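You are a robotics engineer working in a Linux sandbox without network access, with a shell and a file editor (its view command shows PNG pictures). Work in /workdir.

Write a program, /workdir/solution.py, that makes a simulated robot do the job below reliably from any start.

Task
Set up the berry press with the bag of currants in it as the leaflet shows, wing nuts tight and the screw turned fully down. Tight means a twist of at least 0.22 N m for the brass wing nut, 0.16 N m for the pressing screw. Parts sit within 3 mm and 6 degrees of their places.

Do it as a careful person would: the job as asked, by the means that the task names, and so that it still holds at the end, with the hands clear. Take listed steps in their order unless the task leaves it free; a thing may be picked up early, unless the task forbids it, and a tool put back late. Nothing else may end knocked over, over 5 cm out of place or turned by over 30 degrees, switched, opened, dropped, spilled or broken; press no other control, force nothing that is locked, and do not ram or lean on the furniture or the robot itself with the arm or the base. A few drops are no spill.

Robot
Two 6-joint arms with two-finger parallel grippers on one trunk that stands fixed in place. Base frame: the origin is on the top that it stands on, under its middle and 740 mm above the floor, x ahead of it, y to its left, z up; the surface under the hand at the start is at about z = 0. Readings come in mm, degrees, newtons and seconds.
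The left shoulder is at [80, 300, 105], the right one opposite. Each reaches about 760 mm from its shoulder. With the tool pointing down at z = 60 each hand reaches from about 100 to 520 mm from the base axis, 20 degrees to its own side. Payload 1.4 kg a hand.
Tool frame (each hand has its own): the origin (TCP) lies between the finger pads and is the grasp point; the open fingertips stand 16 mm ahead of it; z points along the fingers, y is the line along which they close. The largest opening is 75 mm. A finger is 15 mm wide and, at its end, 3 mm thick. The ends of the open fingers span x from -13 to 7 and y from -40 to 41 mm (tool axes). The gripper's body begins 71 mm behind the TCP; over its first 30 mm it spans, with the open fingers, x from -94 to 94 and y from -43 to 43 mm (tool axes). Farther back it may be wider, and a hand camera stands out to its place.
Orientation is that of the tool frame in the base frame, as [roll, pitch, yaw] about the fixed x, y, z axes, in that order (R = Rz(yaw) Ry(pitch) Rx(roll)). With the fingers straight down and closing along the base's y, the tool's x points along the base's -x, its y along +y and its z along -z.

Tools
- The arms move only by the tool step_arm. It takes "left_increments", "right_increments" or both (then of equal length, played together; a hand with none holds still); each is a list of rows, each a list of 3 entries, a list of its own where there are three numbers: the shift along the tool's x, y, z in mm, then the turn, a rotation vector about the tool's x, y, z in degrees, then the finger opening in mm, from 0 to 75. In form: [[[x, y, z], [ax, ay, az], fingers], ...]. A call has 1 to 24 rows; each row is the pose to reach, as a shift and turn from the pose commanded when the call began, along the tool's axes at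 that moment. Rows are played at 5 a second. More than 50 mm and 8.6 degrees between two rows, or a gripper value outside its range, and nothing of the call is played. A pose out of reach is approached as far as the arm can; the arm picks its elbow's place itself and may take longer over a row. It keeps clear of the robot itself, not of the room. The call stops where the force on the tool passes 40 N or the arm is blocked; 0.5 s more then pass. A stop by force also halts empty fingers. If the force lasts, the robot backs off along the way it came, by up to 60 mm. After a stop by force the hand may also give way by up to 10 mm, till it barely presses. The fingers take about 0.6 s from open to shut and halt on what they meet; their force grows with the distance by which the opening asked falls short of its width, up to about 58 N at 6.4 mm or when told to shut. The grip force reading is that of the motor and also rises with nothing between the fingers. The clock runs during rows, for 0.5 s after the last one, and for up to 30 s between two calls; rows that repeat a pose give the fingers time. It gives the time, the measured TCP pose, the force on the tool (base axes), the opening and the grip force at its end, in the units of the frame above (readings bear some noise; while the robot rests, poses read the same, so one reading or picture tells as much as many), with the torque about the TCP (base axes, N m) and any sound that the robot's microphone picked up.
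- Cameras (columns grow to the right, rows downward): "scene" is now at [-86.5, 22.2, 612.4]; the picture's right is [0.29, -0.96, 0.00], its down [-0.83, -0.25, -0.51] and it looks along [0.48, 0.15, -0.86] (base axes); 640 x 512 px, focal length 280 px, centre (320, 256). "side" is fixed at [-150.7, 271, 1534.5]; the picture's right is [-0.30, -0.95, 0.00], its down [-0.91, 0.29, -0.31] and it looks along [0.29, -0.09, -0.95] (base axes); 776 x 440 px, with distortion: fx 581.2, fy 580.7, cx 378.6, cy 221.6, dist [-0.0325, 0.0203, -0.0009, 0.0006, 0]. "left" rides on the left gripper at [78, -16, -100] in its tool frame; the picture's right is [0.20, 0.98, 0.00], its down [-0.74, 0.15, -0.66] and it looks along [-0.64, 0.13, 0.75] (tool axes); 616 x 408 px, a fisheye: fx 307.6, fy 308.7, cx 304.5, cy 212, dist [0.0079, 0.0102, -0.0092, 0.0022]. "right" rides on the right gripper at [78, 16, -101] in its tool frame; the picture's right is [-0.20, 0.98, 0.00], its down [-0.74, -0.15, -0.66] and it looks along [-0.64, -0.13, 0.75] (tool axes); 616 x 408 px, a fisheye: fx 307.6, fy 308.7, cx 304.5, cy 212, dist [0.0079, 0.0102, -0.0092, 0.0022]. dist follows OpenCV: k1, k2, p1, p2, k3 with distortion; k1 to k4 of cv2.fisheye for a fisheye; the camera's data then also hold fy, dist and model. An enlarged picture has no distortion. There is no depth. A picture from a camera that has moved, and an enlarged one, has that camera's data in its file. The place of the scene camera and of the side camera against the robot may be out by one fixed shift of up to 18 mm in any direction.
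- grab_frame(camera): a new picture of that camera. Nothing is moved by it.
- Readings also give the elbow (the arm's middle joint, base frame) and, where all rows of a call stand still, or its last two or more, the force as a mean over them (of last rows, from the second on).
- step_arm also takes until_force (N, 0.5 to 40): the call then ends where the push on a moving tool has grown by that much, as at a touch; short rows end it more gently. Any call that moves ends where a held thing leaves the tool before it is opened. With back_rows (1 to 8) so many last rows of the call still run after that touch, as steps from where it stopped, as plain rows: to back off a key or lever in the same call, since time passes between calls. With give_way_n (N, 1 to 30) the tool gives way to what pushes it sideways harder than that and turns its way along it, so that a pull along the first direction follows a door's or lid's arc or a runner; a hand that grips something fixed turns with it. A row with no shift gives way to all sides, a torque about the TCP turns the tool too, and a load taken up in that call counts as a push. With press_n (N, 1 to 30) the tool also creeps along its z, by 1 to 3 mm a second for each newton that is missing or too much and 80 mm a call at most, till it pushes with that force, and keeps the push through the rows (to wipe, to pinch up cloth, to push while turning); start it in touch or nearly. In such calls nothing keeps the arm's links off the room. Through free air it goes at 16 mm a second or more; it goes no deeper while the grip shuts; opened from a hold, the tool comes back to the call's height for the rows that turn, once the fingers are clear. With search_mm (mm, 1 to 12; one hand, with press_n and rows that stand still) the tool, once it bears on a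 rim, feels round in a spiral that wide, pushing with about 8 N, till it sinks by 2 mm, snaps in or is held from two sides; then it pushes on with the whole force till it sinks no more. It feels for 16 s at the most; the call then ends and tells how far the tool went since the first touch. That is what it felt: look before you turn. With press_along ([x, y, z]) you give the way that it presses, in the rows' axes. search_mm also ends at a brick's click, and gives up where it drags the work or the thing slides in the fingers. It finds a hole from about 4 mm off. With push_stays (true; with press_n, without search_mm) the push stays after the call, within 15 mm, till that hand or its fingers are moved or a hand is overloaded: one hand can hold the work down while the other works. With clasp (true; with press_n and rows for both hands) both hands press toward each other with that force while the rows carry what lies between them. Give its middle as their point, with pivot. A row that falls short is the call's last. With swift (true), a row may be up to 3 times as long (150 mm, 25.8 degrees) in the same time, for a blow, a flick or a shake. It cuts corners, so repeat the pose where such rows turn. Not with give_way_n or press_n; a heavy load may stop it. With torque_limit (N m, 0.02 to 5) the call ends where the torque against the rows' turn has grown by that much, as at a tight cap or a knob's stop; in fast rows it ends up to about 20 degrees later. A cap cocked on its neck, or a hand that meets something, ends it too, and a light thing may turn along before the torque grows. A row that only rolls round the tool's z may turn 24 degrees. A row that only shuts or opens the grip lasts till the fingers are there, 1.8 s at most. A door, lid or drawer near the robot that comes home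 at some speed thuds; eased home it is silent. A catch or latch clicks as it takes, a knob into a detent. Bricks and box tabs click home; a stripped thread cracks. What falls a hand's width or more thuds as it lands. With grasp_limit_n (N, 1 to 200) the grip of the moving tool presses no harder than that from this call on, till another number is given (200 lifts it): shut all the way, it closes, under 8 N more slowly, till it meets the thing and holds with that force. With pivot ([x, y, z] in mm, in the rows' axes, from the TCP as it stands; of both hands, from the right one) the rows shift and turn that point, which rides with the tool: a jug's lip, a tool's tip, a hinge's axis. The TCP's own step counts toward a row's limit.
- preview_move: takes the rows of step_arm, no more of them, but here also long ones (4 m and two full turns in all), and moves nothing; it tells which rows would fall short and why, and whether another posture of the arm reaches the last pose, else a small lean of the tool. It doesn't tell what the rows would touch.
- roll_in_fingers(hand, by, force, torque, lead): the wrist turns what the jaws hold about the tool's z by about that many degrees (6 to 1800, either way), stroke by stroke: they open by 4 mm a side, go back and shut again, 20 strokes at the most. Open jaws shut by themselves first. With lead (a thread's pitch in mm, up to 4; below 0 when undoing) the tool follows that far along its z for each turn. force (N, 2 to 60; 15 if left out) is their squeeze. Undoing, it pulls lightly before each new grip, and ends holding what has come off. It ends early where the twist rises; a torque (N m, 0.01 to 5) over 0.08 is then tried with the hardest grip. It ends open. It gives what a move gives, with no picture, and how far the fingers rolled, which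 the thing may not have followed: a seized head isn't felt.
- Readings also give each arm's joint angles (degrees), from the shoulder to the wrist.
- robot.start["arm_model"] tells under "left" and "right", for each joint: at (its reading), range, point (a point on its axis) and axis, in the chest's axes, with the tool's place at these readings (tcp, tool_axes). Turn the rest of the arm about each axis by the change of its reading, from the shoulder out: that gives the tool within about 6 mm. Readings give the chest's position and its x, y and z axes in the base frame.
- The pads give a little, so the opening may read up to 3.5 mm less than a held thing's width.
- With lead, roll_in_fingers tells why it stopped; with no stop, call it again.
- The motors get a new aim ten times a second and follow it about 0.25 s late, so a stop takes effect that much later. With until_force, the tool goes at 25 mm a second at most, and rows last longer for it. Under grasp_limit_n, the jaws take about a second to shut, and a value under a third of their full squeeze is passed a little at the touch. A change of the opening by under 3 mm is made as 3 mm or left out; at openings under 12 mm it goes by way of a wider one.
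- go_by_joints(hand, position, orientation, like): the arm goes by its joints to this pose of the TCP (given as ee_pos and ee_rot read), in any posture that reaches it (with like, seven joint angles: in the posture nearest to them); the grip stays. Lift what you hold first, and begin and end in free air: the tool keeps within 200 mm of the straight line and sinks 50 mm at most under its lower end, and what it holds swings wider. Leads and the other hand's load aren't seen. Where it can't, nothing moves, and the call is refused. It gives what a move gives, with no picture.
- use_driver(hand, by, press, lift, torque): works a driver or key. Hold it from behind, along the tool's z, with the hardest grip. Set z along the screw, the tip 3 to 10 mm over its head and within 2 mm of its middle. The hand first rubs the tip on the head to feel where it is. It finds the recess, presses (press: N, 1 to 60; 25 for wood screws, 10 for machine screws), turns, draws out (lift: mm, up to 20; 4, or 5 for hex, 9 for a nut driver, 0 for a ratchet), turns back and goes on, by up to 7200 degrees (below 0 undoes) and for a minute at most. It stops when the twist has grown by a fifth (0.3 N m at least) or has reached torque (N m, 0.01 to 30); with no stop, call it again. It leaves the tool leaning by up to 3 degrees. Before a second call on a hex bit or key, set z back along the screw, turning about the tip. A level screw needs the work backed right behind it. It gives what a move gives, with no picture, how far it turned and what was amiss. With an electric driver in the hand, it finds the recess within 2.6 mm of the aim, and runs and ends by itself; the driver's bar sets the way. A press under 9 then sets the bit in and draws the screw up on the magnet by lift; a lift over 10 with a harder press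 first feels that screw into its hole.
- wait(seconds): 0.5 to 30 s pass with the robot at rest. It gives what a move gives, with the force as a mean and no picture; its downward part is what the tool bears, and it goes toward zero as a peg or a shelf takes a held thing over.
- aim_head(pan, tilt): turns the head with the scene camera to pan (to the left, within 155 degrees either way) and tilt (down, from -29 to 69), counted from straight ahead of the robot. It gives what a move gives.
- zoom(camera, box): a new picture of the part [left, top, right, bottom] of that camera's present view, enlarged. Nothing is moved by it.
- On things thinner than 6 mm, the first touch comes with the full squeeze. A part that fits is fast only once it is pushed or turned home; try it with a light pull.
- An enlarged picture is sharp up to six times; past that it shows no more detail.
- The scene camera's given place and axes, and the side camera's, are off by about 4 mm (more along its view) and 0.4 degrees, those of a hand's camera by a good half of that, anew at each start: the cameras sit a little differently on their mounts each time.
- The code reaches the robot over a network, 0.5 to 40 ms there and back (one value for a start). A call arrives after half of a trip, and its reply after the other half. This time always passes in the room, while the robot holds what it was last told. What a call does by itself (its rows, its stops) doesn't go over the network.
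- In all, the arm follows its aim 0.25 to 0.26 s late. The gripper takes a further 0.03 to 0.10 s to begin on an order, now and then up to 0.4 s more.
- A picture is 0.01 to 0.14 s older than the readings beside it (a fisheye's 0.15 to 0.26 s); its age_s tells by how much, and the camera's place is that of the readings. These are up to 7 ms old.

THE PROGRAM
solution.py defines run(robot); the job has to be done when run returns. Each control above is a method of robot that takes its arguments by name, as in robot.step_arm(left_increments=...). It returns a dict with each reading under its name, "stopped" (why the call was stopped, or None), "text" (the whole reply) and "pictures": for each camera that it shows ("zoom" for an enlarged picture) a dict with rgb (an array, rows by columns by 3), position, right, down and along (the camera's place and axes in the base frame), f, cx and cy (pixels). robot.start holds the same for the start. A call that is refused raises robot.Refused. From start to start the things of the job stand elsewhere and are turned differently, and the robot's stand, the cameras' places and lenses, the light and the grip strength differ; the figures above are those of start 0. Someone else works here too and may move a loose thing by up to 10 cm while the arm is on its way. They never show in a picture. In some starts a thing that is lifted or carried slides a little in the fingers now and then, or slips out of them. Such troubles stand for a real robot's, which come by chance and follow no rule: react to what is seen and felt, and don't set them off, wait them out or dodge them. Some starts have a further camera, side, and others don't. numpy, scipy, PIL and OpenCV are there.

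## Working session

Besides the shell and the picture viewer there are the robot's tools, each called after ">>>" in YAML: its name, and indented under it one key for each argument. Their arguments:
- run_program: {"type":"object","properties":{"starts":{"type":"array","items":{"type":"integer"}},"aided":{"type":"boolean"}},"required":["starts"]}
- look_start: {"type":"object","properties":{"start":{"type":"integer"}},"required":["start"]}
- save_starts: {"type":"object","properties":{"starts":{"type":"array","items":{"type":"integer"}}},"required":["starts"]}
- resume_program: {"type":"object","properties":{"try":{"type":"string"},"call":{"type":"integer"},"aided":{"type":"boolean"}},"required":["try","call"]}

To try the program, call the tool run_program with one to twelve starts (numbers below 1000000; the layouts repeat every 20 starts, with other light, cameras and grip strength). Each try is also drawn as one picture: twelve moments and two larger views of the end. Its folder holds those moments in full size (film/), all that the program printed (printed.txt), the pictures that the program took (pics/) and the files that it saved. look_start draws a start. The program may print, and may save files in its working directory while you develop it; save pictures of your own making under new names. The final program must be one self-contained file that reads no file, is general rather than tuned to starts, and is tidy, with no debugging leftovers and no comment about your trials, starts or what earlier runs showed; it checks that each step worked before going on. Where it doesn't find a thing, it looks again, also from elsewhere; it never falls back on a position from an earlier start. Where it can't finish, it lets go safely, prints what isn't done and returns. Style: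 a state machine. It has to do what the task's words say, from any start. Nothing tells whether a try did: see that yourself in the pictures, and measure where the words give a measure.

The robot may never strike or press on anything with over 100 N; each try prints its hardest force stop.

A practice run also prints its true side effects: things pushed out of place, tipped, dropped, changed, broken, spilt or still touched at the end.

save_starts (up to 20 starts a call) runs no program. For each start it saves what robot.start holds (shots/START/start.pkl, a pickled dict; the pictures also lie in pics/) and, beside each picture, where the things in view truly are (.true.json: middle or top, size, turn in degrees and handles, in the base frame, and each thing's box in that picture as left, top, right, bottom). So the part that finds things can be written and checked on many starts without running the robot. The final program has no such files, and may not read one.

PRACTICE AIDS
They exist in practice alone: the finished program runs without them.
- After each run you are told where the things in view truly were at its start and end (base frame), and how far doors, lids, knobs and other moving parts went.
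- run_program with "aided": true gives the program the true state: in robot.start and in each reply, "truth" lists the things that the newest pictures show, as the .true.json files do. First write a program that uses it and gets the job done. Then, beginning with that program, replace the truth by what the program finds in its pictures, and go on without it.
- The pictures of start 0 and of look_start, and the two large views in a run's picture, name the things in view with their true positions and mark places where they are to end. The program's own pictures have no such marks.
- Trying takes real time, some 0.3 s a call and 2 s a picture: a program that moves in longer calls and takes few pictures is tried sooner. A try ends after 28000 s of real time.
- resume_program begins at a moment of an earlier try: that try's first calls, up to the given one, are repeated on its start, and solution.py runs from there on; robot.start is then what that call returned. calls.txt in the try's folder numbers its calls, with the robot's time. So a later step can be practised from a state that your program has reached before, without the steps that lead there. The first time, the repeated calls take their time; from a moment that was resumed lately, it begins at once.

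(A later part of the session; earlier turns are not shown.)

>>> run_program:
  starts: [115,118,119,120,121,122]

```text
start 115: the program ran to its end; ended at 1092 s after 747 calls; force stops 0; side effects: none; picture: runs/056_start115/film.png
truly, at the start (base frame, mm): wooden drain grid middle [453.0, 297.0, 8.0], turned -113.0 degrees; stave basket half middle [134.0, -136.0, 45.0], turned 101.0 degrees; stave basket half middle [262.0, 251.0, 45.0], turned -27.0 degrees; brass-headed pin middle [153.0, -523.0, 47.0], turned -63.0 degrees; brass-headed pin middle [179.0, -573.0, 47.0], turned -63.0 degrees; tied bag of currants middle [448.0, 89.0, 37.0], turned -101.0 degrees; green pressing disc middle [276.0, -376.0, 14.0], turned 101.0 degrees; green yoke middle [460.0, -286.0, 9.0], turned 81.0 degrees; brass wing nut middle [545.0, -388.0, 11.0], turned -114.0 degrees; brass wing nut middle [502.0, -68.0, 11.0], turned 50.0 degrees; pressing screw middle [490.0, -479.0, 10.0], turned 9.0 degrees; must basin middle [690.0, 330.0, 43.0], turned -90.0 degrees; berry press leaflet middle [699.0, -176.0, 133.0], turned -88.0 degrees; pin holder middle [200.0, -531.0, 20.0], turned -63.0 degrees
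truly, at the end (base frame, mm): wooden drain grid middle [351.0, -150.0, 38.0], turned 90.0 degrees; stave basket half middle [351.0, -176.0, 81.0], turned 90.0 degrees; stave basket half middle [351.0, -124.0, 81.0], turned -90.0 degrees; brass-headed pin middle [423.0, -150.0, 94.0], turned 17.0 degrees; brass-headed pin middle [279.0, -150.0, 94.0], turned 31.0 degrees; tied bag of currants middle [351.0, -149.0, 83.0], turned -110.0 degrees; green pressing disc middle [350.0, -149.0, 112.0], turned 159.0 degrees; green yoke middle [350.0, -149.0, 153.0], turned 90.0 degrees; brass wing nut middle [350.0, -50.0, 169.0], turned -138.0 degrees; brass wing nut middle [350.0, -250.0, 169.0], turned -26.0 degrees; pressing screw middle [350.0, -149.0, 170.0], turned 57.0 degrees; pin holder middle [200.0, -531.0, 20.0], turned -63.0 degrees
The press is set up.
done 11 {} {} sim 1092 wall 1106 calls 747 rss 515

start 118: the program ran to its end; ended at 1224 s after 864 calls; force stops 0; side effects: none; picture: runs/056_start118/film.png
truly, at the start (base frame, mm): wooden drain grid middle [437.0, 581.0, 8.0], turned -64.0 degrees; stave basket half middle [261.0, 304.0, 45.0], turned 157.0 degrees; stave basket half middle [244.0, 563.0, 45.0], turned -158.0 degrees; brass-headed pin middle [270.0, -199.0, 47.0], turned -74.0 degrees; brass-headed pin middle [286.0, -253.0, 47.0], turned -74.0 degrees; tied bag of currants middle [453.0, 422.0, 37.0], turned -72.0 degrees; green pressing disc middle [134.0, 120.0, 14.0], turned 145.0 degrees; green yoke middle [526.0, -183.0, 9.0], turned 17.0 degrees; brass wing nut middle [89.0, -49.0, 11.0], turned -72.0 degrees; brass wing nut middle [474.0, 275.0, 11.0], turned -149.0 degrees; pressing screw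 middle [498.0, -47.0, 10.0], turned 104.0 degrees; pin holder middle [315.0, -216.0, 20.0], turned -74.0 degrees; berry press leaflet middle [706.0, 221.0, 133.0], turned -87.0 degrees
truly, at the end (base frame, mm): wooden drain grid middle [351.0, 151.0, 38.0], turned -90.0 degrees; stave basket half middle [350.0, 177.0, 81.0], turned -89.0 degrees; stave basket half middle [350.0, 124.0, 81.0], turned 90.0 degrees; brass-headed pin middle [278.0, 150.0, 94.0], turned -28.0 degrees; brass-headed pin middle [422.0, 151.0, 94.0], turned -16.0 degrees; tied bag of currants middle [351.0, 150.0, 83.0], turned -117.0 degrees; green pressing disc middle [350.0, 151.0, 112.0], turned 160.0 degrees; green yoke middle [350.0, 149.0, 153.0], turned 90.0 degrees; brass wing nut middle [350.0, 50.0, 169.0], turned -147.0 degrees; brass wing nut middle [350.0, 250.0, 169.0], turned -113.0 degrees; pressing screw middle [350.0, 149.0, 170.0], turned 129.0 degrees
left half: the left arm was stopped: stopped in row 4 (left hand): the held thing left the tool; the commanded pose is now the measured one
The press is set up.
done 11 {'left half': 1} {'front pin': 1, 'yoke': 1} sim 1224 wall 1230 calls 864 rss 493

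start 119: the program ran to its end; ended at 1135 s after 794 calls; force stops 0; side effects: none; picture: runs/056_start119/film.png
truly, at the start (base frame, mm): wooden drain grid middle [351.0, 345.0, 8.0], turned 18.0 degrees; stave basket half middle [325.0, 136.0, 45.0], turned 58.0 degrees; stave basket half middle [148.0, 74.0, 45.0], turned 178.0 degrees; brass-headed pin middle [309.0, -334.0, 47.0], turned -103.0 degrees; brass-headed pin middle [296.0, -389.0, 47.0], turned -103.0 degrees; tied bag of currants middle [501.0, 163.0, 37.0], turned -133.0 degrees; green pressing disc middle [151.0, -83.0, 14.0], turned 81.0 degrees; green yoke middle [441.0, -364.0, 9.0], turned -87.0 degrees; brass wing nut middle [555.0, -18.0, 11.0], turned 43.0 degrees; brass wing nut middle [223.0, -253.0, 11.0], turned -149.0 degrees; pressing screw middle [511.0, -159.0, 10.0], turned -36.0 degrees; pin holder middle [340.0, -370.0, 20.0], turned -103.0 degrees; must basin middle [690.0, 430.0, 43.0], turned -90.0 degrees; berry press leaflet middle [704.0, -66.0, 133.0], turned -90.0 degrees
truly, at the end (base frame, mm): wooden drain grid middle [350.0, -50.0, 38.0], turned -90.0 degrees; stave basket half middle [350.0, -76.0, 81.0], turned 91.0 degrees; stave basket half middle [350.0, -24.0, 81.0], turned -89.0 degrees; brass-headed pin middle [422.0, -48.0, 94.0], turned -59.0 degrees; brass-headed pin middle [278.0, -51.0, 94.0], turned -47.0 degrees; tied bag of currants middle [349.0, -49.0, 83.0], turned -161.0 degrees; green pressing disc middle [351.0, -50.0, 112.0], turned 49.0 degrees; green yoke middle [349.0, -50.0, 153.0], turned -90.0 degrees; brass wing nut middle [350.0, 50.0, 169.0], turned 55.0 degrees; brass wing nut middle [350.0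, -150.0, 169.0], turned -70.0 degrees; pressing screw middle [349.0, -50.0, 170.0], turned 77.0 degrees
The press is set up.
done 11 {} {'right half': 2, 'yoke': 1} sim 1135 wall 1124 calls 794 rss 501

start 120: the program ran to its end; ended at 1144 s after 829 calls; force stops 0; side effects: none; picture: runs/056_start120/film.png
truly, at the start (base frame, mm): wooden drain grid middle [413.0, 452.0, 8.0], turned -98.0 degrees; stave basket half middle [258.0, 351.0, 45.0], turned 93.0 degrees; stave basket half middle [253.0, 495.0, 45.0], turned 85.0 degrees; brass-headed pin middle [248.0, -223.0, 47.0], turned -80.0 degrees; brass-headed pin middle [258.0, -279.0, 47.0], turned -80.0 degrees; tied bag of currants middle [484.0, 250.0, 37.0], turned 4.0 degrees; green pressing disc middle [298.0, -83.0, 14.0], turned 94.0 degrees; green yoke middle [535.0, -211.0, 9.0], turned -88.0 degrees; brass wing nut middle [68.0, -123.0, 11.0], turned 105.0 degrees; brass wing nut middle [414.0, -279.0, 11.0], turned 6.0 degrees; pressing screw middle [510.0, -7.0, 10.0], turned -31.0 degrees; pin holder middle [291.0, -245.0, 20.0], turned -80.0 degrees; berry press leaflet middle [703.0, 104.0, 133.0], turned -90.0 degrees
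truly, at the end (base frame, mm): wooden drain grid middle [350.0, 150.0, 38.0], turned 90.0 degrees; stave basket half middle [349.0, 125.0, 81.0], turned 90.0 degrees; stave basket half middle [350.0, 177.0, 81.0], turned -90.0 degrees; brass-headed pin middle [277.0, 151.0, 94.0], turned -38.0 degrees; brass-headed pin middle [422.0, 150.0, 94.0], turned -30.0 degrees; tied bag of currants middle [350.0, 150.0, 83.0], turned 4.0 degrees; green pressing disc middle [351.0, 151.0, 112.0], turned 120.0 degrees; green yoke middle [349.0, 149.0, 153.0], turned -90.0 degrees; brass wing nut middle [350.0, 250.0, 169.0], turned -111.0 degrees; brass wing nut middle [350.0, 50.0, 169.0], turned 3.0 degrees; pressing screw middle [349.0, 149.0, 170.0], turned 100.0 degrees
The press is set up.
done 11 {} {'left half': 2, 'right half': 1, 'yoke': 1, 'front pin': 1} sim 1144 wall 1144 calls 829 rss 483

start 121: the program ran to its end; ended at 1114 s after 743 calls; force stops 0; side effects: none; picture: runs/056_start121/film.png
truly, at the start (base frame, mm): wooden drain grid middle [420.0, 304.0, 8.0], turned 31.0 degrees; stave basket half middle [144.0, 147.0, 45.0], turned 106.0 degrees; stave basket half middle [402.0, 134.0, 45.0], turned -75.0 degrees; brass-headed pin middle [223.0, -505.0, 47.0], turned -54.0 degrees; brass-headed pin middle [256.0, -550.0, 47.0], turned -54.0 degrees; tied bag of currants middle [443.0, -2.0, 37.0], turned 99.0 degrees; green pressing disc middle [216.0, -331.0, 14.0], turned -101.0 degrees; green yoke middle [412.0, -374.0, 9.0], turned -76.0 degrees; brass wing nut middle [184.0, -67.0, 11.0], turned -86.0 degrees; brass wing nut middle [144.0, -160.0, 11.0], turned -130.0 degrees; pressing screw middle [208.0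, -235.0, 11.0], turned 177.0 degrees; berry press leaflet middle [627.0, -193.0, 133.0], turned -92.0 degrees; pin holder middle [270.0, -505.0, 20.0], turned -54.0 degrees; must basin middle [640.0, 380.0, 43.0], turned -90.0 degrees
truly, at the end (base frame, mm): wooden drain grid middle [300.0, -101.0, 38.0], turned -90.0 degrees; stave basket half middle [301.0, -126.0, 81.0], turned 91.0 degrees; stave basket half middle [300.0, -74.0, 81.0], turned -89.0 degrees; brass-headed pin middle [373.0, -99.0, 94.0], turned 6.0 degrees; brass-headed pin middle [229.0, -101.0, 94.0], turned 47.0 degrees; tied bag of currants middle [299.0, -99.0, 83.0], turned 85.0 degrees; green pressing disc middle [300.0, -99.0, 112.0], turned -11.0 degrees; green yoke middle [300.0, -100.0, 153.0], turned 90.0 degrees; brass wing nut middle [300.0, -200.0, 169.0], turned -67.0 degrees; brass wing nut middle [300.0, 0.0, 169.0], turned -50.0 degrees; pressing screw middle [300.0, -100.0, 170.0], turned 90.0 degrees
The press is set up.
done 11 {} {} sim 1114 wall 1106 calls 743 rss 521

start 122: the program ran to its end; ended at 1281 s after 872 calls; force stops 0; side effects: none; picture: runs/056_start122/film.png
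truly, at the start (base frame, mm): wooden drain grid middle [334.0, 645.0, 8.0], turned 158.0 degrees; stave basket half middle [243.0, 478.0, 45.0], turned 40.0 degrees; stave basket half middle [166.0, 630.0, 45.0], turned 80.0 degrees; brass-headed pin middle [240.0, -79.0, 47.0], turned -97.0 degrees; brass-headed pin middle [233.0, -134.0, 47.0], turned -97.0 degrees; tied bag of currants middle [518.0, 316.0, 37.0], turned -81.0 degrees; green pressing disc middle [288.0, 42.0, 14.0], turned -19.0 degrees; green yoke middle [418.0, -200.0, 9.0], turned -99.0 degrees; brass wing nut middle [558.0, 195.0, 11.0], turned 147.0 degrees; brass wing nut middle [554.0, -49.0, 11.0], turned -153.0 degrees; pressing screw middle [238.0, -254.0, 10.0], turned 8.0 degrees; pin holder middle [275.0, -111.0, 20.0], turned -97.0 degrees; berry press leaflet middle [716.0, 249.0, 133.0], turned -90.0 degrees
truly, at the end (base frame, mm): wooden drain grid middle [350.0, 251.0, 38.0], turned 90.0 degrees; stave basket half middle [351.0, 276.0, 81.0], turned -90.0 degrees; stave basket half middle [351.0, 224.0, 81.0], turned 90.0 degrees; brass-headed pin middle [279.0, 250.0, 94.0], turned -47.0 degrees; brass-headed pin middle [423.0, 250.0, 94.0], turned -30.0 degrees; tied bag of currants middle [350.0, 250.0, 83.0], turned -68.0 degrees; green pressing disc middle [350.0, 249.0, 112.0], turned 12.0 degrees; green yoke middle [350.0, 250.0, 153.0], turned -90.0 degrees; brass wing nut middle [350.0, 350.0, 169.0], turned 160.0 degrees; brass wing nut middle [350.0, 150.0, 169.0], turned -130.0 degrees; pressing screw middle [350.0, 250.0, 170.0], turned 130.0 degrees
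front pin: the pin has slipped out of the fingers
screw: the screw does not go into its place
The press is set up.
done 11 {'front pin': 1, 'screw': 1} {'right half': 1, 'left half': 1} sim 1281 wall 1205 calls 872 rss 499
```

```bash
cd /workdir/dev && W=170 ./lg 056_start122 0 100000 2>/dev/null | grep -n -i -E "screw|step|trouble" | head -60; cat lg; cat ck.py | head -40
```

```text
16:[29 24] see s screw NO q0.18 v0.84 inn 1.8 -0.5 1.4 0.3 0.2 0.3 | at 303.0 -109.2 6.0
25:[29 24] identify screw q0.57 232.0 -250.8 10.0
67:[67 112] see r screw OK q0.79 v1.01 inn 5.8 -2.7 2.8 0.3 -2.8 -0.2 | at 229.0 -209.9 6.7
68:[67 112] tint screw 0.59
70:[69 117] see r screw OK q0.74 v1.00 inn -0.4 -0.7 1.5 0.2 -0.5 -0.3 | at 229.0 -210.4 6.7
71:[69 117] tint screw 0.53
217:[154 223] !! Trouble the pin has slipped out of the fingers
232:[160 241] see r screw OK q0.77 v0.25 inn -3.7 7.8 5.9 -3.4 -0.6 0.2 | at 229.3 -212.6 6.7
664:[358 464] see r screw OK q0.94 v0.08 inn -1.9 1.1 -0.6 -0.9 -1.2 0.2 | at 229.4 -212.1 6.7
1218:[726 1100] == plan | screw nut 2 wall 1015
1221:[728 1107] == approach | screw screw right lean 0 w13.4 cost 8.9 final False wall 1019
1224:[731 1114] see r screw OK q0.57 v0.99 inn -1.0 0.5 0.1 0.6 0.1 0.0 | at 229.7 -211.2 6.7
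1225:[731 1114] == grasp | screw screw wall 1024
1227:[733 1116] see r screw OK q0.59 v1.00 inn -0.3 0.1 0.5 -0.1 0.1 -0.1 | at 230.0 -211.5 6.7
1229:[735 1117] see r screw OK q0.57 v0.98 inn -0.2 0.3 -0.5 0.2 -0.1 -0.1 | at 230.0 -211.4 6.7
1232:[738 1120] see r screw OK q0.69 v0.80 inn -0.5 0.2 0.3 0.4 0.5 0.2 | at 232.0 -210.3 29.0
1233:[738 1120] == carry | screw screw wall 1030
1235:[740 1125] see r screw OK q0.66 v0.87 inn 1.0 0.5 3.3 -2.9 -0.3 0.0 | at 253.5 25.9 32.3
1236:[740 1125] == set_down | screw screw wall 1035
1238:[742 1127] see r screw OK q0.70 v0.87 inn 0.5 0.3 0.2 0.2 -0.0 -0.1 | at 254.3 27.3 11.1
1239:[742 1127] == release | screw screw wall 1037
1242:[745 1129] see r screw OK q0.64 v1.00 inn -1.9 0.0 -4.0 0.2 0.1 0.3 | at 256.5 25.5 6.4
1243:[745 1129] == plan | screw screw wall 1039
1246:[747 1138] == approach | screw screw left lean 32 w13.4 cost 5.6 final True wall 1044
1249:[750 1145] see l screw OK q0.75 v1.02 inn 0.3 1.0 -1.9 -0.4 -1.3 -0.7 | at 258.2 25.6 6.0
1250:[750 1145] == grasp | screw screw wall 1049
1252:[752 1147] see l screw OK q0.73 v1.00 inn 1.8 -0.3 -0.9 -0.1 -0.5 -0.1 | at 259.3 26.5 6.1
1254:[754 1148] see l screw OK q0.74 v0.98 inn -0.2 -0.5 0.0 -0.6 0.4 0.3 | at 259.2 26.4 6.3
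1257:[757 1151] see l screw OK q0.80 v0.90 inn 0.6 -0.3 -0.3 -0.3 -0.8 0.3 | at 258.7 28.6 28.9
1258:[757 1151] == carry | screw screw wall 1056
1263:[760 1158] see l screw OK q0.86 v0.91 inn 0.5 1.9 0.6 -2.7 -0.1 0.9 | press -3.3 -3.9 175.4 -3.4 2.1 -60.3
1264:[760 1158] == fit | screw screw wall 1063
1268:[762 1159] see l screw OK q0.84 v0.89 inn -0.1 0.3 -0.3 0.2 -0.0 0.1 | press 0.2 -2.1 164.0 -1.0 -0.0 -60.2
1272:[764 1161] see l screw OK q0.85 v0.88 inn 0.2 -0.5 -0.1 -0.9 -0.1 -0.1 | press -1.3 -1.7 166.4 -0.4 0.6 -60.3
1276:[766 1163] see l screw OK q0.87 v0.89 inn -0.2 -0.3 0.1 -0.3 -0.1 -0.0 | press -1.3 -1.4 165.2 -0.5 0.2 -60.2
1280:[768 1165] see l screw OK q0.83 v0.87 inn 0.1 -0.3 0.0 0.9 -0.1 5.7 | press -0.6 -0.2 166.2 0.8 -0.7 -54.3
1284:[770 1166] see l screw OK q0.84 v0.89 inn -0.0 -0.1 -0.1 -0.1 -0.0 0.0 | press -0.5 -0.6 166.1 0.8 -0.7 -54.3
1288:[772 1167] see l screw OK q0.84 v0.88 inn -0.0 -0.2 -0.0 -0.1 0.1 0.1 | press -0.7 -0.8 165.4 0.9 -0.6 -54.3
1292:[774 1168] see l screw OK q0.86 v0.88 inn 0.0 -0.3 -0.1 -0.2 0.1 -0.0 | press -1.9 -0.8 164.3 0.8 -0.6 -54.6
1294:[775 1170] !! Trouble the screw does not go into its place
1295:[775 1170] == recover | screw screw wall 1081
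1298:[776 1170] see l screw OK q0.82 v0.89 inn -0.2 0.5 -0.4 -0.2 -0.3 0.0 | press -4.6 -3.5 175.3 -3.2 1.7 -54.5
1300:[777 1172] == set_aside | screw screw wall 1083
1301:[777 1172] == carry | screw screw wall 1083
1303:[779 1177] see l screw OK q0.81 v0.87 inn -0.7 -1.0 -0.1 -0.2 0.1 0.0 | at 306.3 519.4 35.6
1304:[779 1177] == set_down | screw screw wall 1089
1306:[781 1180] see l screw OK q0.78 v0.89 inn -0.2 0.2 -0.1 0.3 0.2 0.2 | at 308.9 520.5 9.2
1307:[781 1180] == release | screw screw wall 1091
1311:[785 1183] see l screw OK q0.75 v1.01 inn -1.0 1.4 1.2 1.2 1.2 0.7 | at 311.2 520.6 5.1
1312:[785 1183] == plan | screw screw wall 1094
1313:[785 1183] == approach | screw screw left lean 32 w13.4 cost 6.6 final True wall 1095
1315:[787 1185] see l screw OK q0.77 v0.98 inn -0.6 0.4 -0.2 -0.2 0.3 0.1 | at 311.6 519.9 5.0
1316:[787 1185] == grasp | screw screw wall 1097
1318:[789 1186] see l screw OK q0.74 v1.00 inn -0.8 -0.2 -0.1 -0.2 0.1 -0.2 | at 312.0 519.4 5.1
1320:[791 1188] see l screw OK q0.75 v1.00 inn -0.0 -0.8 -0.0 -0.8 -0.3 -0.3 | at 312.0 519.5 5.5
1323:[794 1191] see l screw OK q0.82 v0.91 inn -0.0 -0.9 0.4 -1.3 0.4 -1.1 | at 310.0 517.1 28.8
1324:[794 1191] == carry | screw screw wall 1103
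1329:[797 1198] see l screw OK q0.84 v0.90 inn 0.9 0.6 -0.1 0.1 -0.0 -0.1 | press 0.2 2.3 175.5 -0.3 0.6 -60.1
1330:[797 1198] == fit | screw screw wall 1110
1334:[799 1200] see l screw OK q0.84 v0.88 inn 0.3 0.5 0.0 0.4 -0.0 -0.1 | press -0.0 -0.4 165.0 -0.3 0.4 -60.1
#!/bin/bash
# lg run from to [grep -v pattern]
awk -v a=$2 -v b=$3 '{n=substr($1,2)+0} n>=a && n<=b' /workdir/runs/$1/log.txt | grep -vE "${4:-ZZZZ}" | sed 's/> step_arm />/; s/  */ /g; s/| -*0.0 -*0.0 -*0.0 g/g/; s/stopped in row/STOP/; s/the force on the tool changed by as much as was asked.*/force/; s/ | on [a-z]* [-0-9. ]*|/ |/' | cut -c1-${W:-200}
# summary of troubles from logs
import sys,glob,re
for f in sorted(glob.glob(f'/workdir/runs/{sys.argv[1]}_start*/log.txt')):
    L=open(f).read().split('\n'); print(f.split('/')[-2], *[re.sub(r'\s+',' ',l)[:110] for l in L if 'Trouble' in l or 'Traceback' in l or re.search('== (hunt|shove|set_aside)',l)],sep='\n   ')
```

```bash
cd /workdir/runs/056_start122 && cat printed.txt | tail -30; ls
```

```text
front pin: the pin has slipped out of the fingers
screw: the screw does not go into its place
The press is set up.
done 11 {'front pin': 1, 'screw': 1} {'right half': 1, 'left half': 1} sim 1281 wall 1205 calls 872 rss 499
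calls.txt
film
film.png
kp
log.txt
ov
pics
printed.txt
solution.py
st
```

```bash
cd /workdir/dev && W=220 ./lg 056_start122 759 776; W=220 ./lg 056_start122 797 812; grep -n "def fit" -A95 src/i_job.py
```

```text
[759 1158] >l 2r -5.0 3.2 4.0 | -2.7 -1.4 0.3 g0 @ 336.9 239.7 232.5 F 0.1 -3.7 -0.5 M 0.02 -0.02 0.03 gap 13.9 60.4 
[760 1158] see l press OK q0.74 v0.18 inn -0.2 0.8 0.0 -0.3 0.3 0.3 | at 348.6 249.3 0.0
[760 1158] see l yoke OK q0.70 v0.20 inn 0.3 -0.6 -1.3 0.2 -2.0 0.3 | press 0.0 -0.3 144.3 -1.0 -0.7 179.7
[760 1158] see l screw OK q0.86 v0.91 inn 0.5 1.9 0.6 -2.7 -0.1 0.9 | press -3.3 -3.9 175.4 -3.4 2.1 -60.3
[760 1158] == fit | screw screw wall 1063
[761 1159] >l 4r -8.8 -2.1 5.4 | 0.0 3.6 -0.1 g0 @ 337.0 239.5 220.9 F -0.1 0.4 -0.3 M -0.01 0.10 0.01 gap 13.9 59.8 
[762 1159] see l press OK q0.72 v0.19 inn -0.3 -0.9 0.3 0.0 0.3 -0.1 | at 348.6 249.3 0.0
[762 1159] see l yoke OK q0.70 v0.24 inn -0.0 0.7 -0.7 -0.2 -0.9 0.1 | press -0.1 -0.6 144.3 -0.8 -0.6 179.8
[762 1159] see l screw OK q0.84 v0.89 inn -0.1 0.3 -0.3 0.2 -0.0 0.1 | press 0.2 -2.1 164.0 -1.0 -0.0 -60.2
[763 1161] >l 5r 1.5 -0.6 -1.3 | 0.2 0.6 0.4 g0 @ 336.0 239.4 223.1 F -0.9 0.0 0.4 M 0.03 0.12 -0.05 gap 13.9 59.9 
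[764 1161] see l press OK q0.72 v0.18 inn -0.1 0.0 0.2 -0.0 0.2 -0.1 | at 348.6 249.3 0.0
[764 1161] see l yoke OK q0.70 v0.26 inn -0.5 -0.4 -1.6 -0.3 -0.3 0.2 | press -0.1 -0.4 144.2 -0.8 -0.6 179.9
[764 1161] see l screw OK q0.85 v0.88 inn 0.2 -0.5 -0.1 -0.9 -0.1 -0.1 | press -1.3 -1.7 166.4 -0.4 0.6 -60.3
[765 1163] >l 4r 0.2 -0.7 0.8 | 0.1 0.6 -0.3 g0 @ 336.0 240.3 221.7 F 0.8 -1.3 -1.4 M 0.02 0.11 0.01 gap 13.9 60.5 
[766 1163] see l press OK q0.73 v0.19 inn 0.1 0.4 0.1 -0.0 0.1 -0.0 | at 348.6 249.4 0.0
[766 1163] see l yoke OK q0.76 v0.26 inn -0.4 -0.6 -1.3 -0.3 0.1 0.2 | press -0.1 -0.2 144.1 0.8 0.6 -180.0
[766 1163] see l screw OK q0.87 v0.89 inn -0.2 -0.3 0.1 -0.3 -0.1 -0.0 | press -1.3 -1.4 165.2 -0.5 0.2 -60.2
[767 1165] >l 5r 1.2 -0.4 0.4 | 0.2 0.5 0.0 g0 @ 336.1 241.1 222.5 F -0.6 -2.6 -1.0 M 0.00 0.09 -0.02 gap 13.6 60.5 
[768 1165] see l press OK q0.73 v0.18 inn 0.4 -0.1 0.2 -0.2 0.1 -0.1 | at 348.6 249.4 -0.0
[768 1165] see l yoke OK q0.58 v0.27 inn -0.3 -0.6 -1.2 -0.1 -0.0 0.0 | press -0.2 0.0 144.1 0.8 0.6 -179.9
[768 1165] see l screw OK q0.83 v0.87 inn 0.1 -0.3 0.0 0.9 -0.1 5.7 | press -0.6 -0.2 166.2 0.8 -0.7 -54.3
[769 1166] >l 4r -10.2 -1.9 6.9 | -4.6 -1.1 2.6 g0 until_force=14 @ 336.1 241.2 222.5 F 0.0 -1.9 -2.5 M -0.01 0.08 -0.02 gap 13.6 60.4 left hand out of reach, approached as far as the arm can: row 1 (row 1: joint 6 at it
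[770 1166] see l press OK q0.72 v0.19 inn -0.3 0.5 0.4 -0.1 0.1 0.1 | at 348.6 249.4 0.0
[770 1166] see l yoke OK q0.75 v0.21 inn -0.1 -0.7 -1.2 -0.0 -0.4 -0.3 | press -0.3 0.3 144.0 -0.8 -0.6 179.9
[770 1166] see l screw OK q0.84 v0.89 inn -0.0 -0.1 -0.1 -0.1 -0.0 0.0 | press -0.5 -0.6 166.1 0.8 -0.7 -54.3
[771 1167] >l 4r -12.3 -2.5 8.1 | -4.7 -1.1 2.7 g0 until_force=14 @ 335.9 240.3 221.6 F 0.4 2.7 -3.0 M -0.04 0.06 -0.02 gap 13.6 60.4 left hand out of reach, approached as far as the arm can: row 1 (row 1: joint 6 at its
[772 1167] see l press OK q0.73 v0.18 inn -0.4 -1.1 -0.2 -0.1 -0.0 -0.2 | at 348.6 249.4 0.0
[772 1167] see l yoke OK q0.74 v0.21 inn -0.1 0.2 -1.0 -0.1 -0.0 -0.2 | press -0.3 0.3 144.0 -0.8 -0.6 179.8
[772 1167] see l screw OK q0.84 v0.88 inn -0.0 -0.2 -0.0 -0.1 0.1 0.1 | press -0.7 -0.8 165.4 0.9 -0.6 -54.3
[773 1168] >l 5r -13.8 -2.8 9.1 | -4.9 -1.1 2.6 g0 until_force=14 @ 334.7 240.7 220.9 F 0.7 -0.5 -5.4 M -0.02 -0.08 0.05 gap 13.6 60.3 left hand out of reach, approached as far as the arm can: row 1 (row 1: joint 6 at it
[774 1168] see l press OK q0.70 v0.19 inn -0.4 0.2 1.2 -0.1 0.1 -0.2 | at 348.6 249.4 0.0
[774 1168] see l yoke OK q0.76 v0.19 inn -0.5 -0.1 -0.7 -0.1 0.3 0.1 | press -0.1 0.3 143.9 -0.8 -0.6 179.9
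[774 1168] see l screw OK q0.86 v0.88 inn 0.0 -0.3 -0.1 -0.2 0.1 -0.0 | press -1.9 -0.8 164.3 0.8 -0.6 -54.6
[775 1170] >l 7r 11.0 2.0 -3.8 | 0.1 -4.7 -0.1 g0 @ 335.7 239.6 233.8 F -0.3 3.0 -5.6 M 0.04 -0.06 0.00 gap 13.6 60.0 
[775 1170] !! Trouble the screw does not go into its place
[775 1170] == recover | screw screw wall 1081
[776 1170] see l press OK q0.72 v0.19 inn -0.5 -0.8 1.7 -0.0 -0.1 0.3 | at 348.6 249.3 0.0
[776 1170] see l yoke OK q0.66 v0.17 inn -1.1 -0.9 -2.1 0.3 -1.3 0.4 | press 0.1 0.7 143.9 0.7 0.5 -179.8
[776 1170] see l screw OK q0.82 v0.89 inn -0.2 0.5 -0.4 -0.2 -0.3 0.0 | press -4.6 -3.5 175.3 -3.2 1.7 -54.5
[797 1198] see l press OK q0.72 v0.17 inn -0.6 -0.9 -0.1 0.0 0.3 0.1 | at 348.6 249.3 0.0
[797 1198] see l yoke OK q0.64 v0.25 inn 0.2 1.9 0.4 0.0 -1.2 -0.2 | press 0.1 -0.2 143.9 0.6 0.6 -179.9
[797 1198] see l screw OK q0.84 v0.90 inn 0.9 0.6 -0.1 0.1 -0.0 -0.1 | press 0.2 2.3 175.5 -0.3 0.6 -60.1
[797 1198] == fit | screw screw wall 1110
[798 1200] >l 4r -9.8 1.8 3.2 | 0.0 0.4 -0.3 g0 @ 338.7 239.2 221.9 F 0.2 -0.9 -1.1 M 0.04 0.07 0.02 gap 13.9 59.4 
[799 1200] see l press OK q0.74 v0.18 inn 0.2 0.3 0.3 -0.2 0.0 0.1 | at 348.6 249.4 0.0
[799 1200] see l yoke OK q0.69 v0.23 inn -0.4 0.4 -2.3 -1.2 -1.1 0.2 | press -0.1 -0.5 143.9 0.5 0.6 -180.0
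[799 1200] see l screw OK q0.84 v0.88 inn 0.3 0.5 0.0 0.4 -0.0 -0.1 | press -0.0 -0.4 165.0 -0.3 0.4 -60.1
[800 1201] >l 4r -10.4 -0.1 5.0 | 0.0 0.3 -0.2 g0 until_force=14 @ 337.9 240.5 211.9 F -2.7 -1.9 1.6 M -0.10 0.16 -0.02 gap 13.9 59.9 
[801 1201] see l press OK q0.73 v0.20 inn -0.3 0.3 -0.1 -0.1 0.1 0.0 | at 348.6 249.4 0.0
[801 1201] see l yoke OK q0.66 v0.23 inn -0.4 0.4 -1.0 -1.1 -0.7 0.4 | press -0.1 -0.7 143.9 0.4 0.6 -180.0
[801 1201] see l screw OK q0.80 v0.88 inn 0.2 0.1 0.0 0.9 -0.1 0.5 | press 0.7 0.9 155.2 0.7 -0.8 -59.4
[801 1201] == release | screw screw wall 1114
[802 1202] >l 2r 1.5 -1.5 0.0 | 0.1 0.2 -0.3 g0 @ 338.0 241.2 211.9 F -1.5 1.1 -2.6 M 0.02 -0.06 0.02 gap 13.9 59.9 
[803 1203] >l 1r 0.0 0.0 0.0 g29 @ 339.3 241.3 215.8 F 0.4 -2.2 0.5 M -0.02 0.09 -0.05 gap 29.9 0.1 
[804 1205] >l 5r 4.1 1.6 -40.3 | -0.6 1.3 -0.6 g29 @ 310.4 221.8 236.6 F 0.5 2.5 -1.6 M -0.03 0.03 -0.02 gap 29.9 0.1 
[804 1205] == check | screw screw wall 1118
[805 1205] see l press OK q0.70 v0.20 inn 0.0 -0.9 -0.3 -0.3 0.3 -0.0 | at 348.6 249.4 0.0
[805 1205] see l half 1 OK q0.71 v0.22 inn 0.6 -0.4 -0.4 -0.5 0.0 0.2 | press 1.1 0.5 35.8 -0.1 -0.4 90.0
[805 1205] see l half 2 OK q0.77 v0.27 inn -0.5 -0.1 -0.2 -0.2 0.5 -0.1 | press 1.2 -0.7 35.5 -0.1 -0.4 -90.2
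[805 1205] see l pin 1 OK q0.63 v0.67 inn -0.6 -1.5 -1.1 -0.9 -0.1 0.1 | press 71.6 -1.6 53.1 -0.6 0.0 0.5
[805 1205] see l pin 1 OK q0.63 v0.67 inn -0.6 -1.5 -1.1 -0.9 -0.1 0.1 | press 71.6 -1.6 53.1 -0.6 0.0 0.5
[805 1205] see l pin 2 NO | press -70.6 -0.2 52.4 -0.5 -0.2 -14.7
[805 1205] see l pin 2 NO | press -70.6 -0.2 52.4 -0.5 -0.2 -14.7
[805 1205] see l screw OK q0.80 v0.99 inn -0.0 -2.2 -2.1 2.4 -0.2 -0.4 | press 3.1 1.4 154.4 1.9 -1.3 -59.4
[805 1205] == plan | screw screw wall 1119
[805 1205] == prepare_screw | screw screw wall 1119
[806 1208] >l 1r 0.0 -0.0 0.0 g0 grasp_limit_n=10 @ 309.5 221.3 236.8 F 0.9 -0.9 0.2 M 0.00 0.05 0.00 gap 0.0 0.1 
[807 1213] >l 23r 40.3 -25.1 5.9 | 39.0 -38.3 -140.7 g0 @ 316.8 256.9 272.8 F 0.1 -1.0 0.2 M 0.03 -0.04 -0.05 gap 0.0 0.1 
[808 1213] see l press OK q0.86 v0.11 inn -0.6 -0.0 0.1 -0.1 0.1 0.1 | at 348.6 249.4 0.0
[808 1213] see l screw OK q0.73 v0.93 inn -0.3 -1.3 1.0 -1.7 0.6 -29.3 | press -0.9 -1.4 155.0 -1.1 0.5 -59.2
[808 1213] tint screw 0.78
[809 1215] >l 6r 23.0 -6.5 25.2 | 0.5 0.8 -0.4 g0 @ 309.4 251.2 238.5 F 2.6 0.8 2.9 M 0.01 0.05 0.00 gap 0.0 0.1 
[810 1215] see l press OK q0.78 v0.25 inn -0.3 -0.9 -0.1 -0.0 0.1 -0.2 | at 348.6 249.4 0.0
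[810 1215] see l screw OK q0.71 v0.42 inn -0.6 -1.2 0.6 0.7 0.5 1.3 | press -0.7 -1.2 155.0 -0.8 0.5 -59.0
[810 1215] == stir | screw screw wall 1126
[811 1217] >l 3r -12.9 36.4 10.9 | -0.2 0.1 0.4 g0 @ 329.5 282.0 235.6 F -2.8 -1.7 -2.5 M -0.01 0.01 -0.01 gap 0.0 0.1 
[812 1218] >l 3r -33.2 4.1 21.7 | -0.1 -0.1 -0.0 g0 @ 367.0 281.5 234.2 F -3.4 0.9 -2.9 M 0.00 0.08 -0.04 gap 0.0 0.0 
433:    def fit(self):
434-        if self.way is not CORRECTION and self.lug_gap() > 2 * LUG_MISS:
435-            return self.set_aside
436-        self.held_gap, trail = self.rig.gap[self.hand], []
437-        for stop in self.way[1:]:
438-            trail.append(self.rig.read[self.hand])
439-            if not (self.steer(stop) if stop.tolerance else self.push(stop)):
440-                self.rig.line(self.hand, [self.rig.read[self.hand], *trail[::-1]], 40)
441-                raise Trouble(f"the {self.kind} does not go into its place")
442-        return self.release
443-
444-    def release(self):
445-        hand, grasp = self.hand, self.move.grasp
446-        self.rig.relax(hand)
447-        self.rig.grip(hand, grasp.opening)
448-        self.belief.hand_on(self.name, "press" if self.move.final else "table", self.move.seat, ON_TOP, SETTLING)
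449-        self.rig.glide(hand, back_off(self.belief.pose(hand), HOVER, grasp.rise))
450-        if self.move.final:
451-            return self.check
452-        usual = abs(tilt_of(self.move.seat) - tilt_of(kind_of(self.name).rests[0])) < 5
453-        return self.plan if usual and self.look_at_pick() else self.hunt
454-
455-    # ---- checking
456-
457-    def astray(self, step, name):
458-        """How far a part is from its place, as a share of what is put up with. On a thread it can only be too high."""
459-        kind = kind_of(name)
460-        pose = inv(step.seat) @ self.belief.relative(name, "press")
461-        if step.travel:
462-            return (pose[2, 3] + step.travel) / PLACE_SHIFT
463-        turned = wrap(yaw_of(pose), kind.period) if kind.period else 0
464-        middle = kind.shape.centre * (1 if step.kind == "half" else (0, 0, 1))
465-        shifted = (apply(pose, [middle])[0] - middle) * (1, 1, 0.7)
466-        return max(norm(shifted) / PLACE_SHIFT, np.hypot(turned, tilt_of(pose)) / PLACE_TURN)
467-
468-    def lugs(self):
469-        """For both halves, how far the lugs that still have to be pinned are from their places."""
470-        sides = (1,) if "front pin" in self.done else (1, -1)
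471-        lugs = np.array([(side * LUG_SPACING, 0, HALF_SEAT + TOP_LUG) for side in sides])
472-        return np.array([apply(self.misfit(title), lugs) - lugs for title in BASKET])[..., :2]
473-
474-    def lug_gap(self):
475-        return norm(np.subtract(*self.lugs())).max() if self.step and self.step.kind == "pin" else 0
476-
477-    def review(self):
478-        """Take up again a step whose part is not quite in its place, while it can still be got at."""
479-        count = len(self.done)
480-        if any(step.title not in self.done for step in STEPS[:count]):
481-            return
482-        last = STEPS[count - 1]
483-        steps = [step for step in STEPS[:count]
484-                 if step is last or step.kind == "pin" or step.kind == "half" and last.title == "back pin"]
485-        faults = [step.title for step in steps if not step.travel and self.astray(step, self.done[step.title]) > 1]
486-        if self.lug_gap() > LUG_MISS:
487-            faults = [BASKET[k] for k in np.argsort(-norm(self.lugs()).max(1))] + faults
488-        for title in faults:
489-            if self.corrections[title] < MOST_CORRECTIONS:
490-                self.corrections[title] += 1
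491-                del self.done[title]
492-                return
493-
494-    def inspect(self, picture):
495-        """Measure the press, the basket and the present part. Says if that was seen."""
496-        self.eyes.measure(picture, "press")
497-        for name in sorted(self.done.values()):
498-            if name.startswith(("half", "pin")):
499-                self.watch(picture, name)
500-        return self.eyes.follow(picture, self.name, None, (2, 2, 8, 3, 3, 3))
501-
502-    def check(self):
503-        """See that the part has come to rest in its place, and that those before it have kept theirs."""
504-        seen = self.inspect(self.rig.picture(self.hand))
505-        if self.kind == "pin":
506-            seen = self.inspect(self.overlook(self.belief.middle("press"))) or seen
507-        if not seen:
508-            return self.hunt
509-        if not self.step.travel:
510-            self.done[self.title] = self.name
511-        return self.plan
512-
513-    # ---- turning the nuts
514-
515-    def height_left(self):
516-        return self.belief.relative(self.name, "press")[2, 3] - self.step.seat[2, 3] + self.step.travel
517-
518-    def turned(self, degrees, pitch, doubt):
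519-        """Note that the threaded part has been turned clockwise."""
520-        place = self.belief.places[self.name]
521-        place.remainder = place.remainder @ shift(z=-pitch * degrees / 360) @ turn(Z, -degrees)
522-        self.belief.loosen(self.name, (0.03, 0.03, 0.05 + pitch / 20, 0.05, 0.05, doubt))
523-
524-    def find_seated(self, picture, offsets, least=GOOD_MATCH):
525-        """Look for the part in its place, at these offsets from its seat. Says if it is there."""
526-        poses = inv(self.belief.pose("press")) @ self.anchor() @ self.step.seat @ offsets
527-        sigmas = (0.5, 0.5, 1.5, 0.8, 0.8) if self.step.travel else (2.5, 2.5, 2, 3, 3)
528-        turning = 12 if kind_of(self.name).period else 0
```

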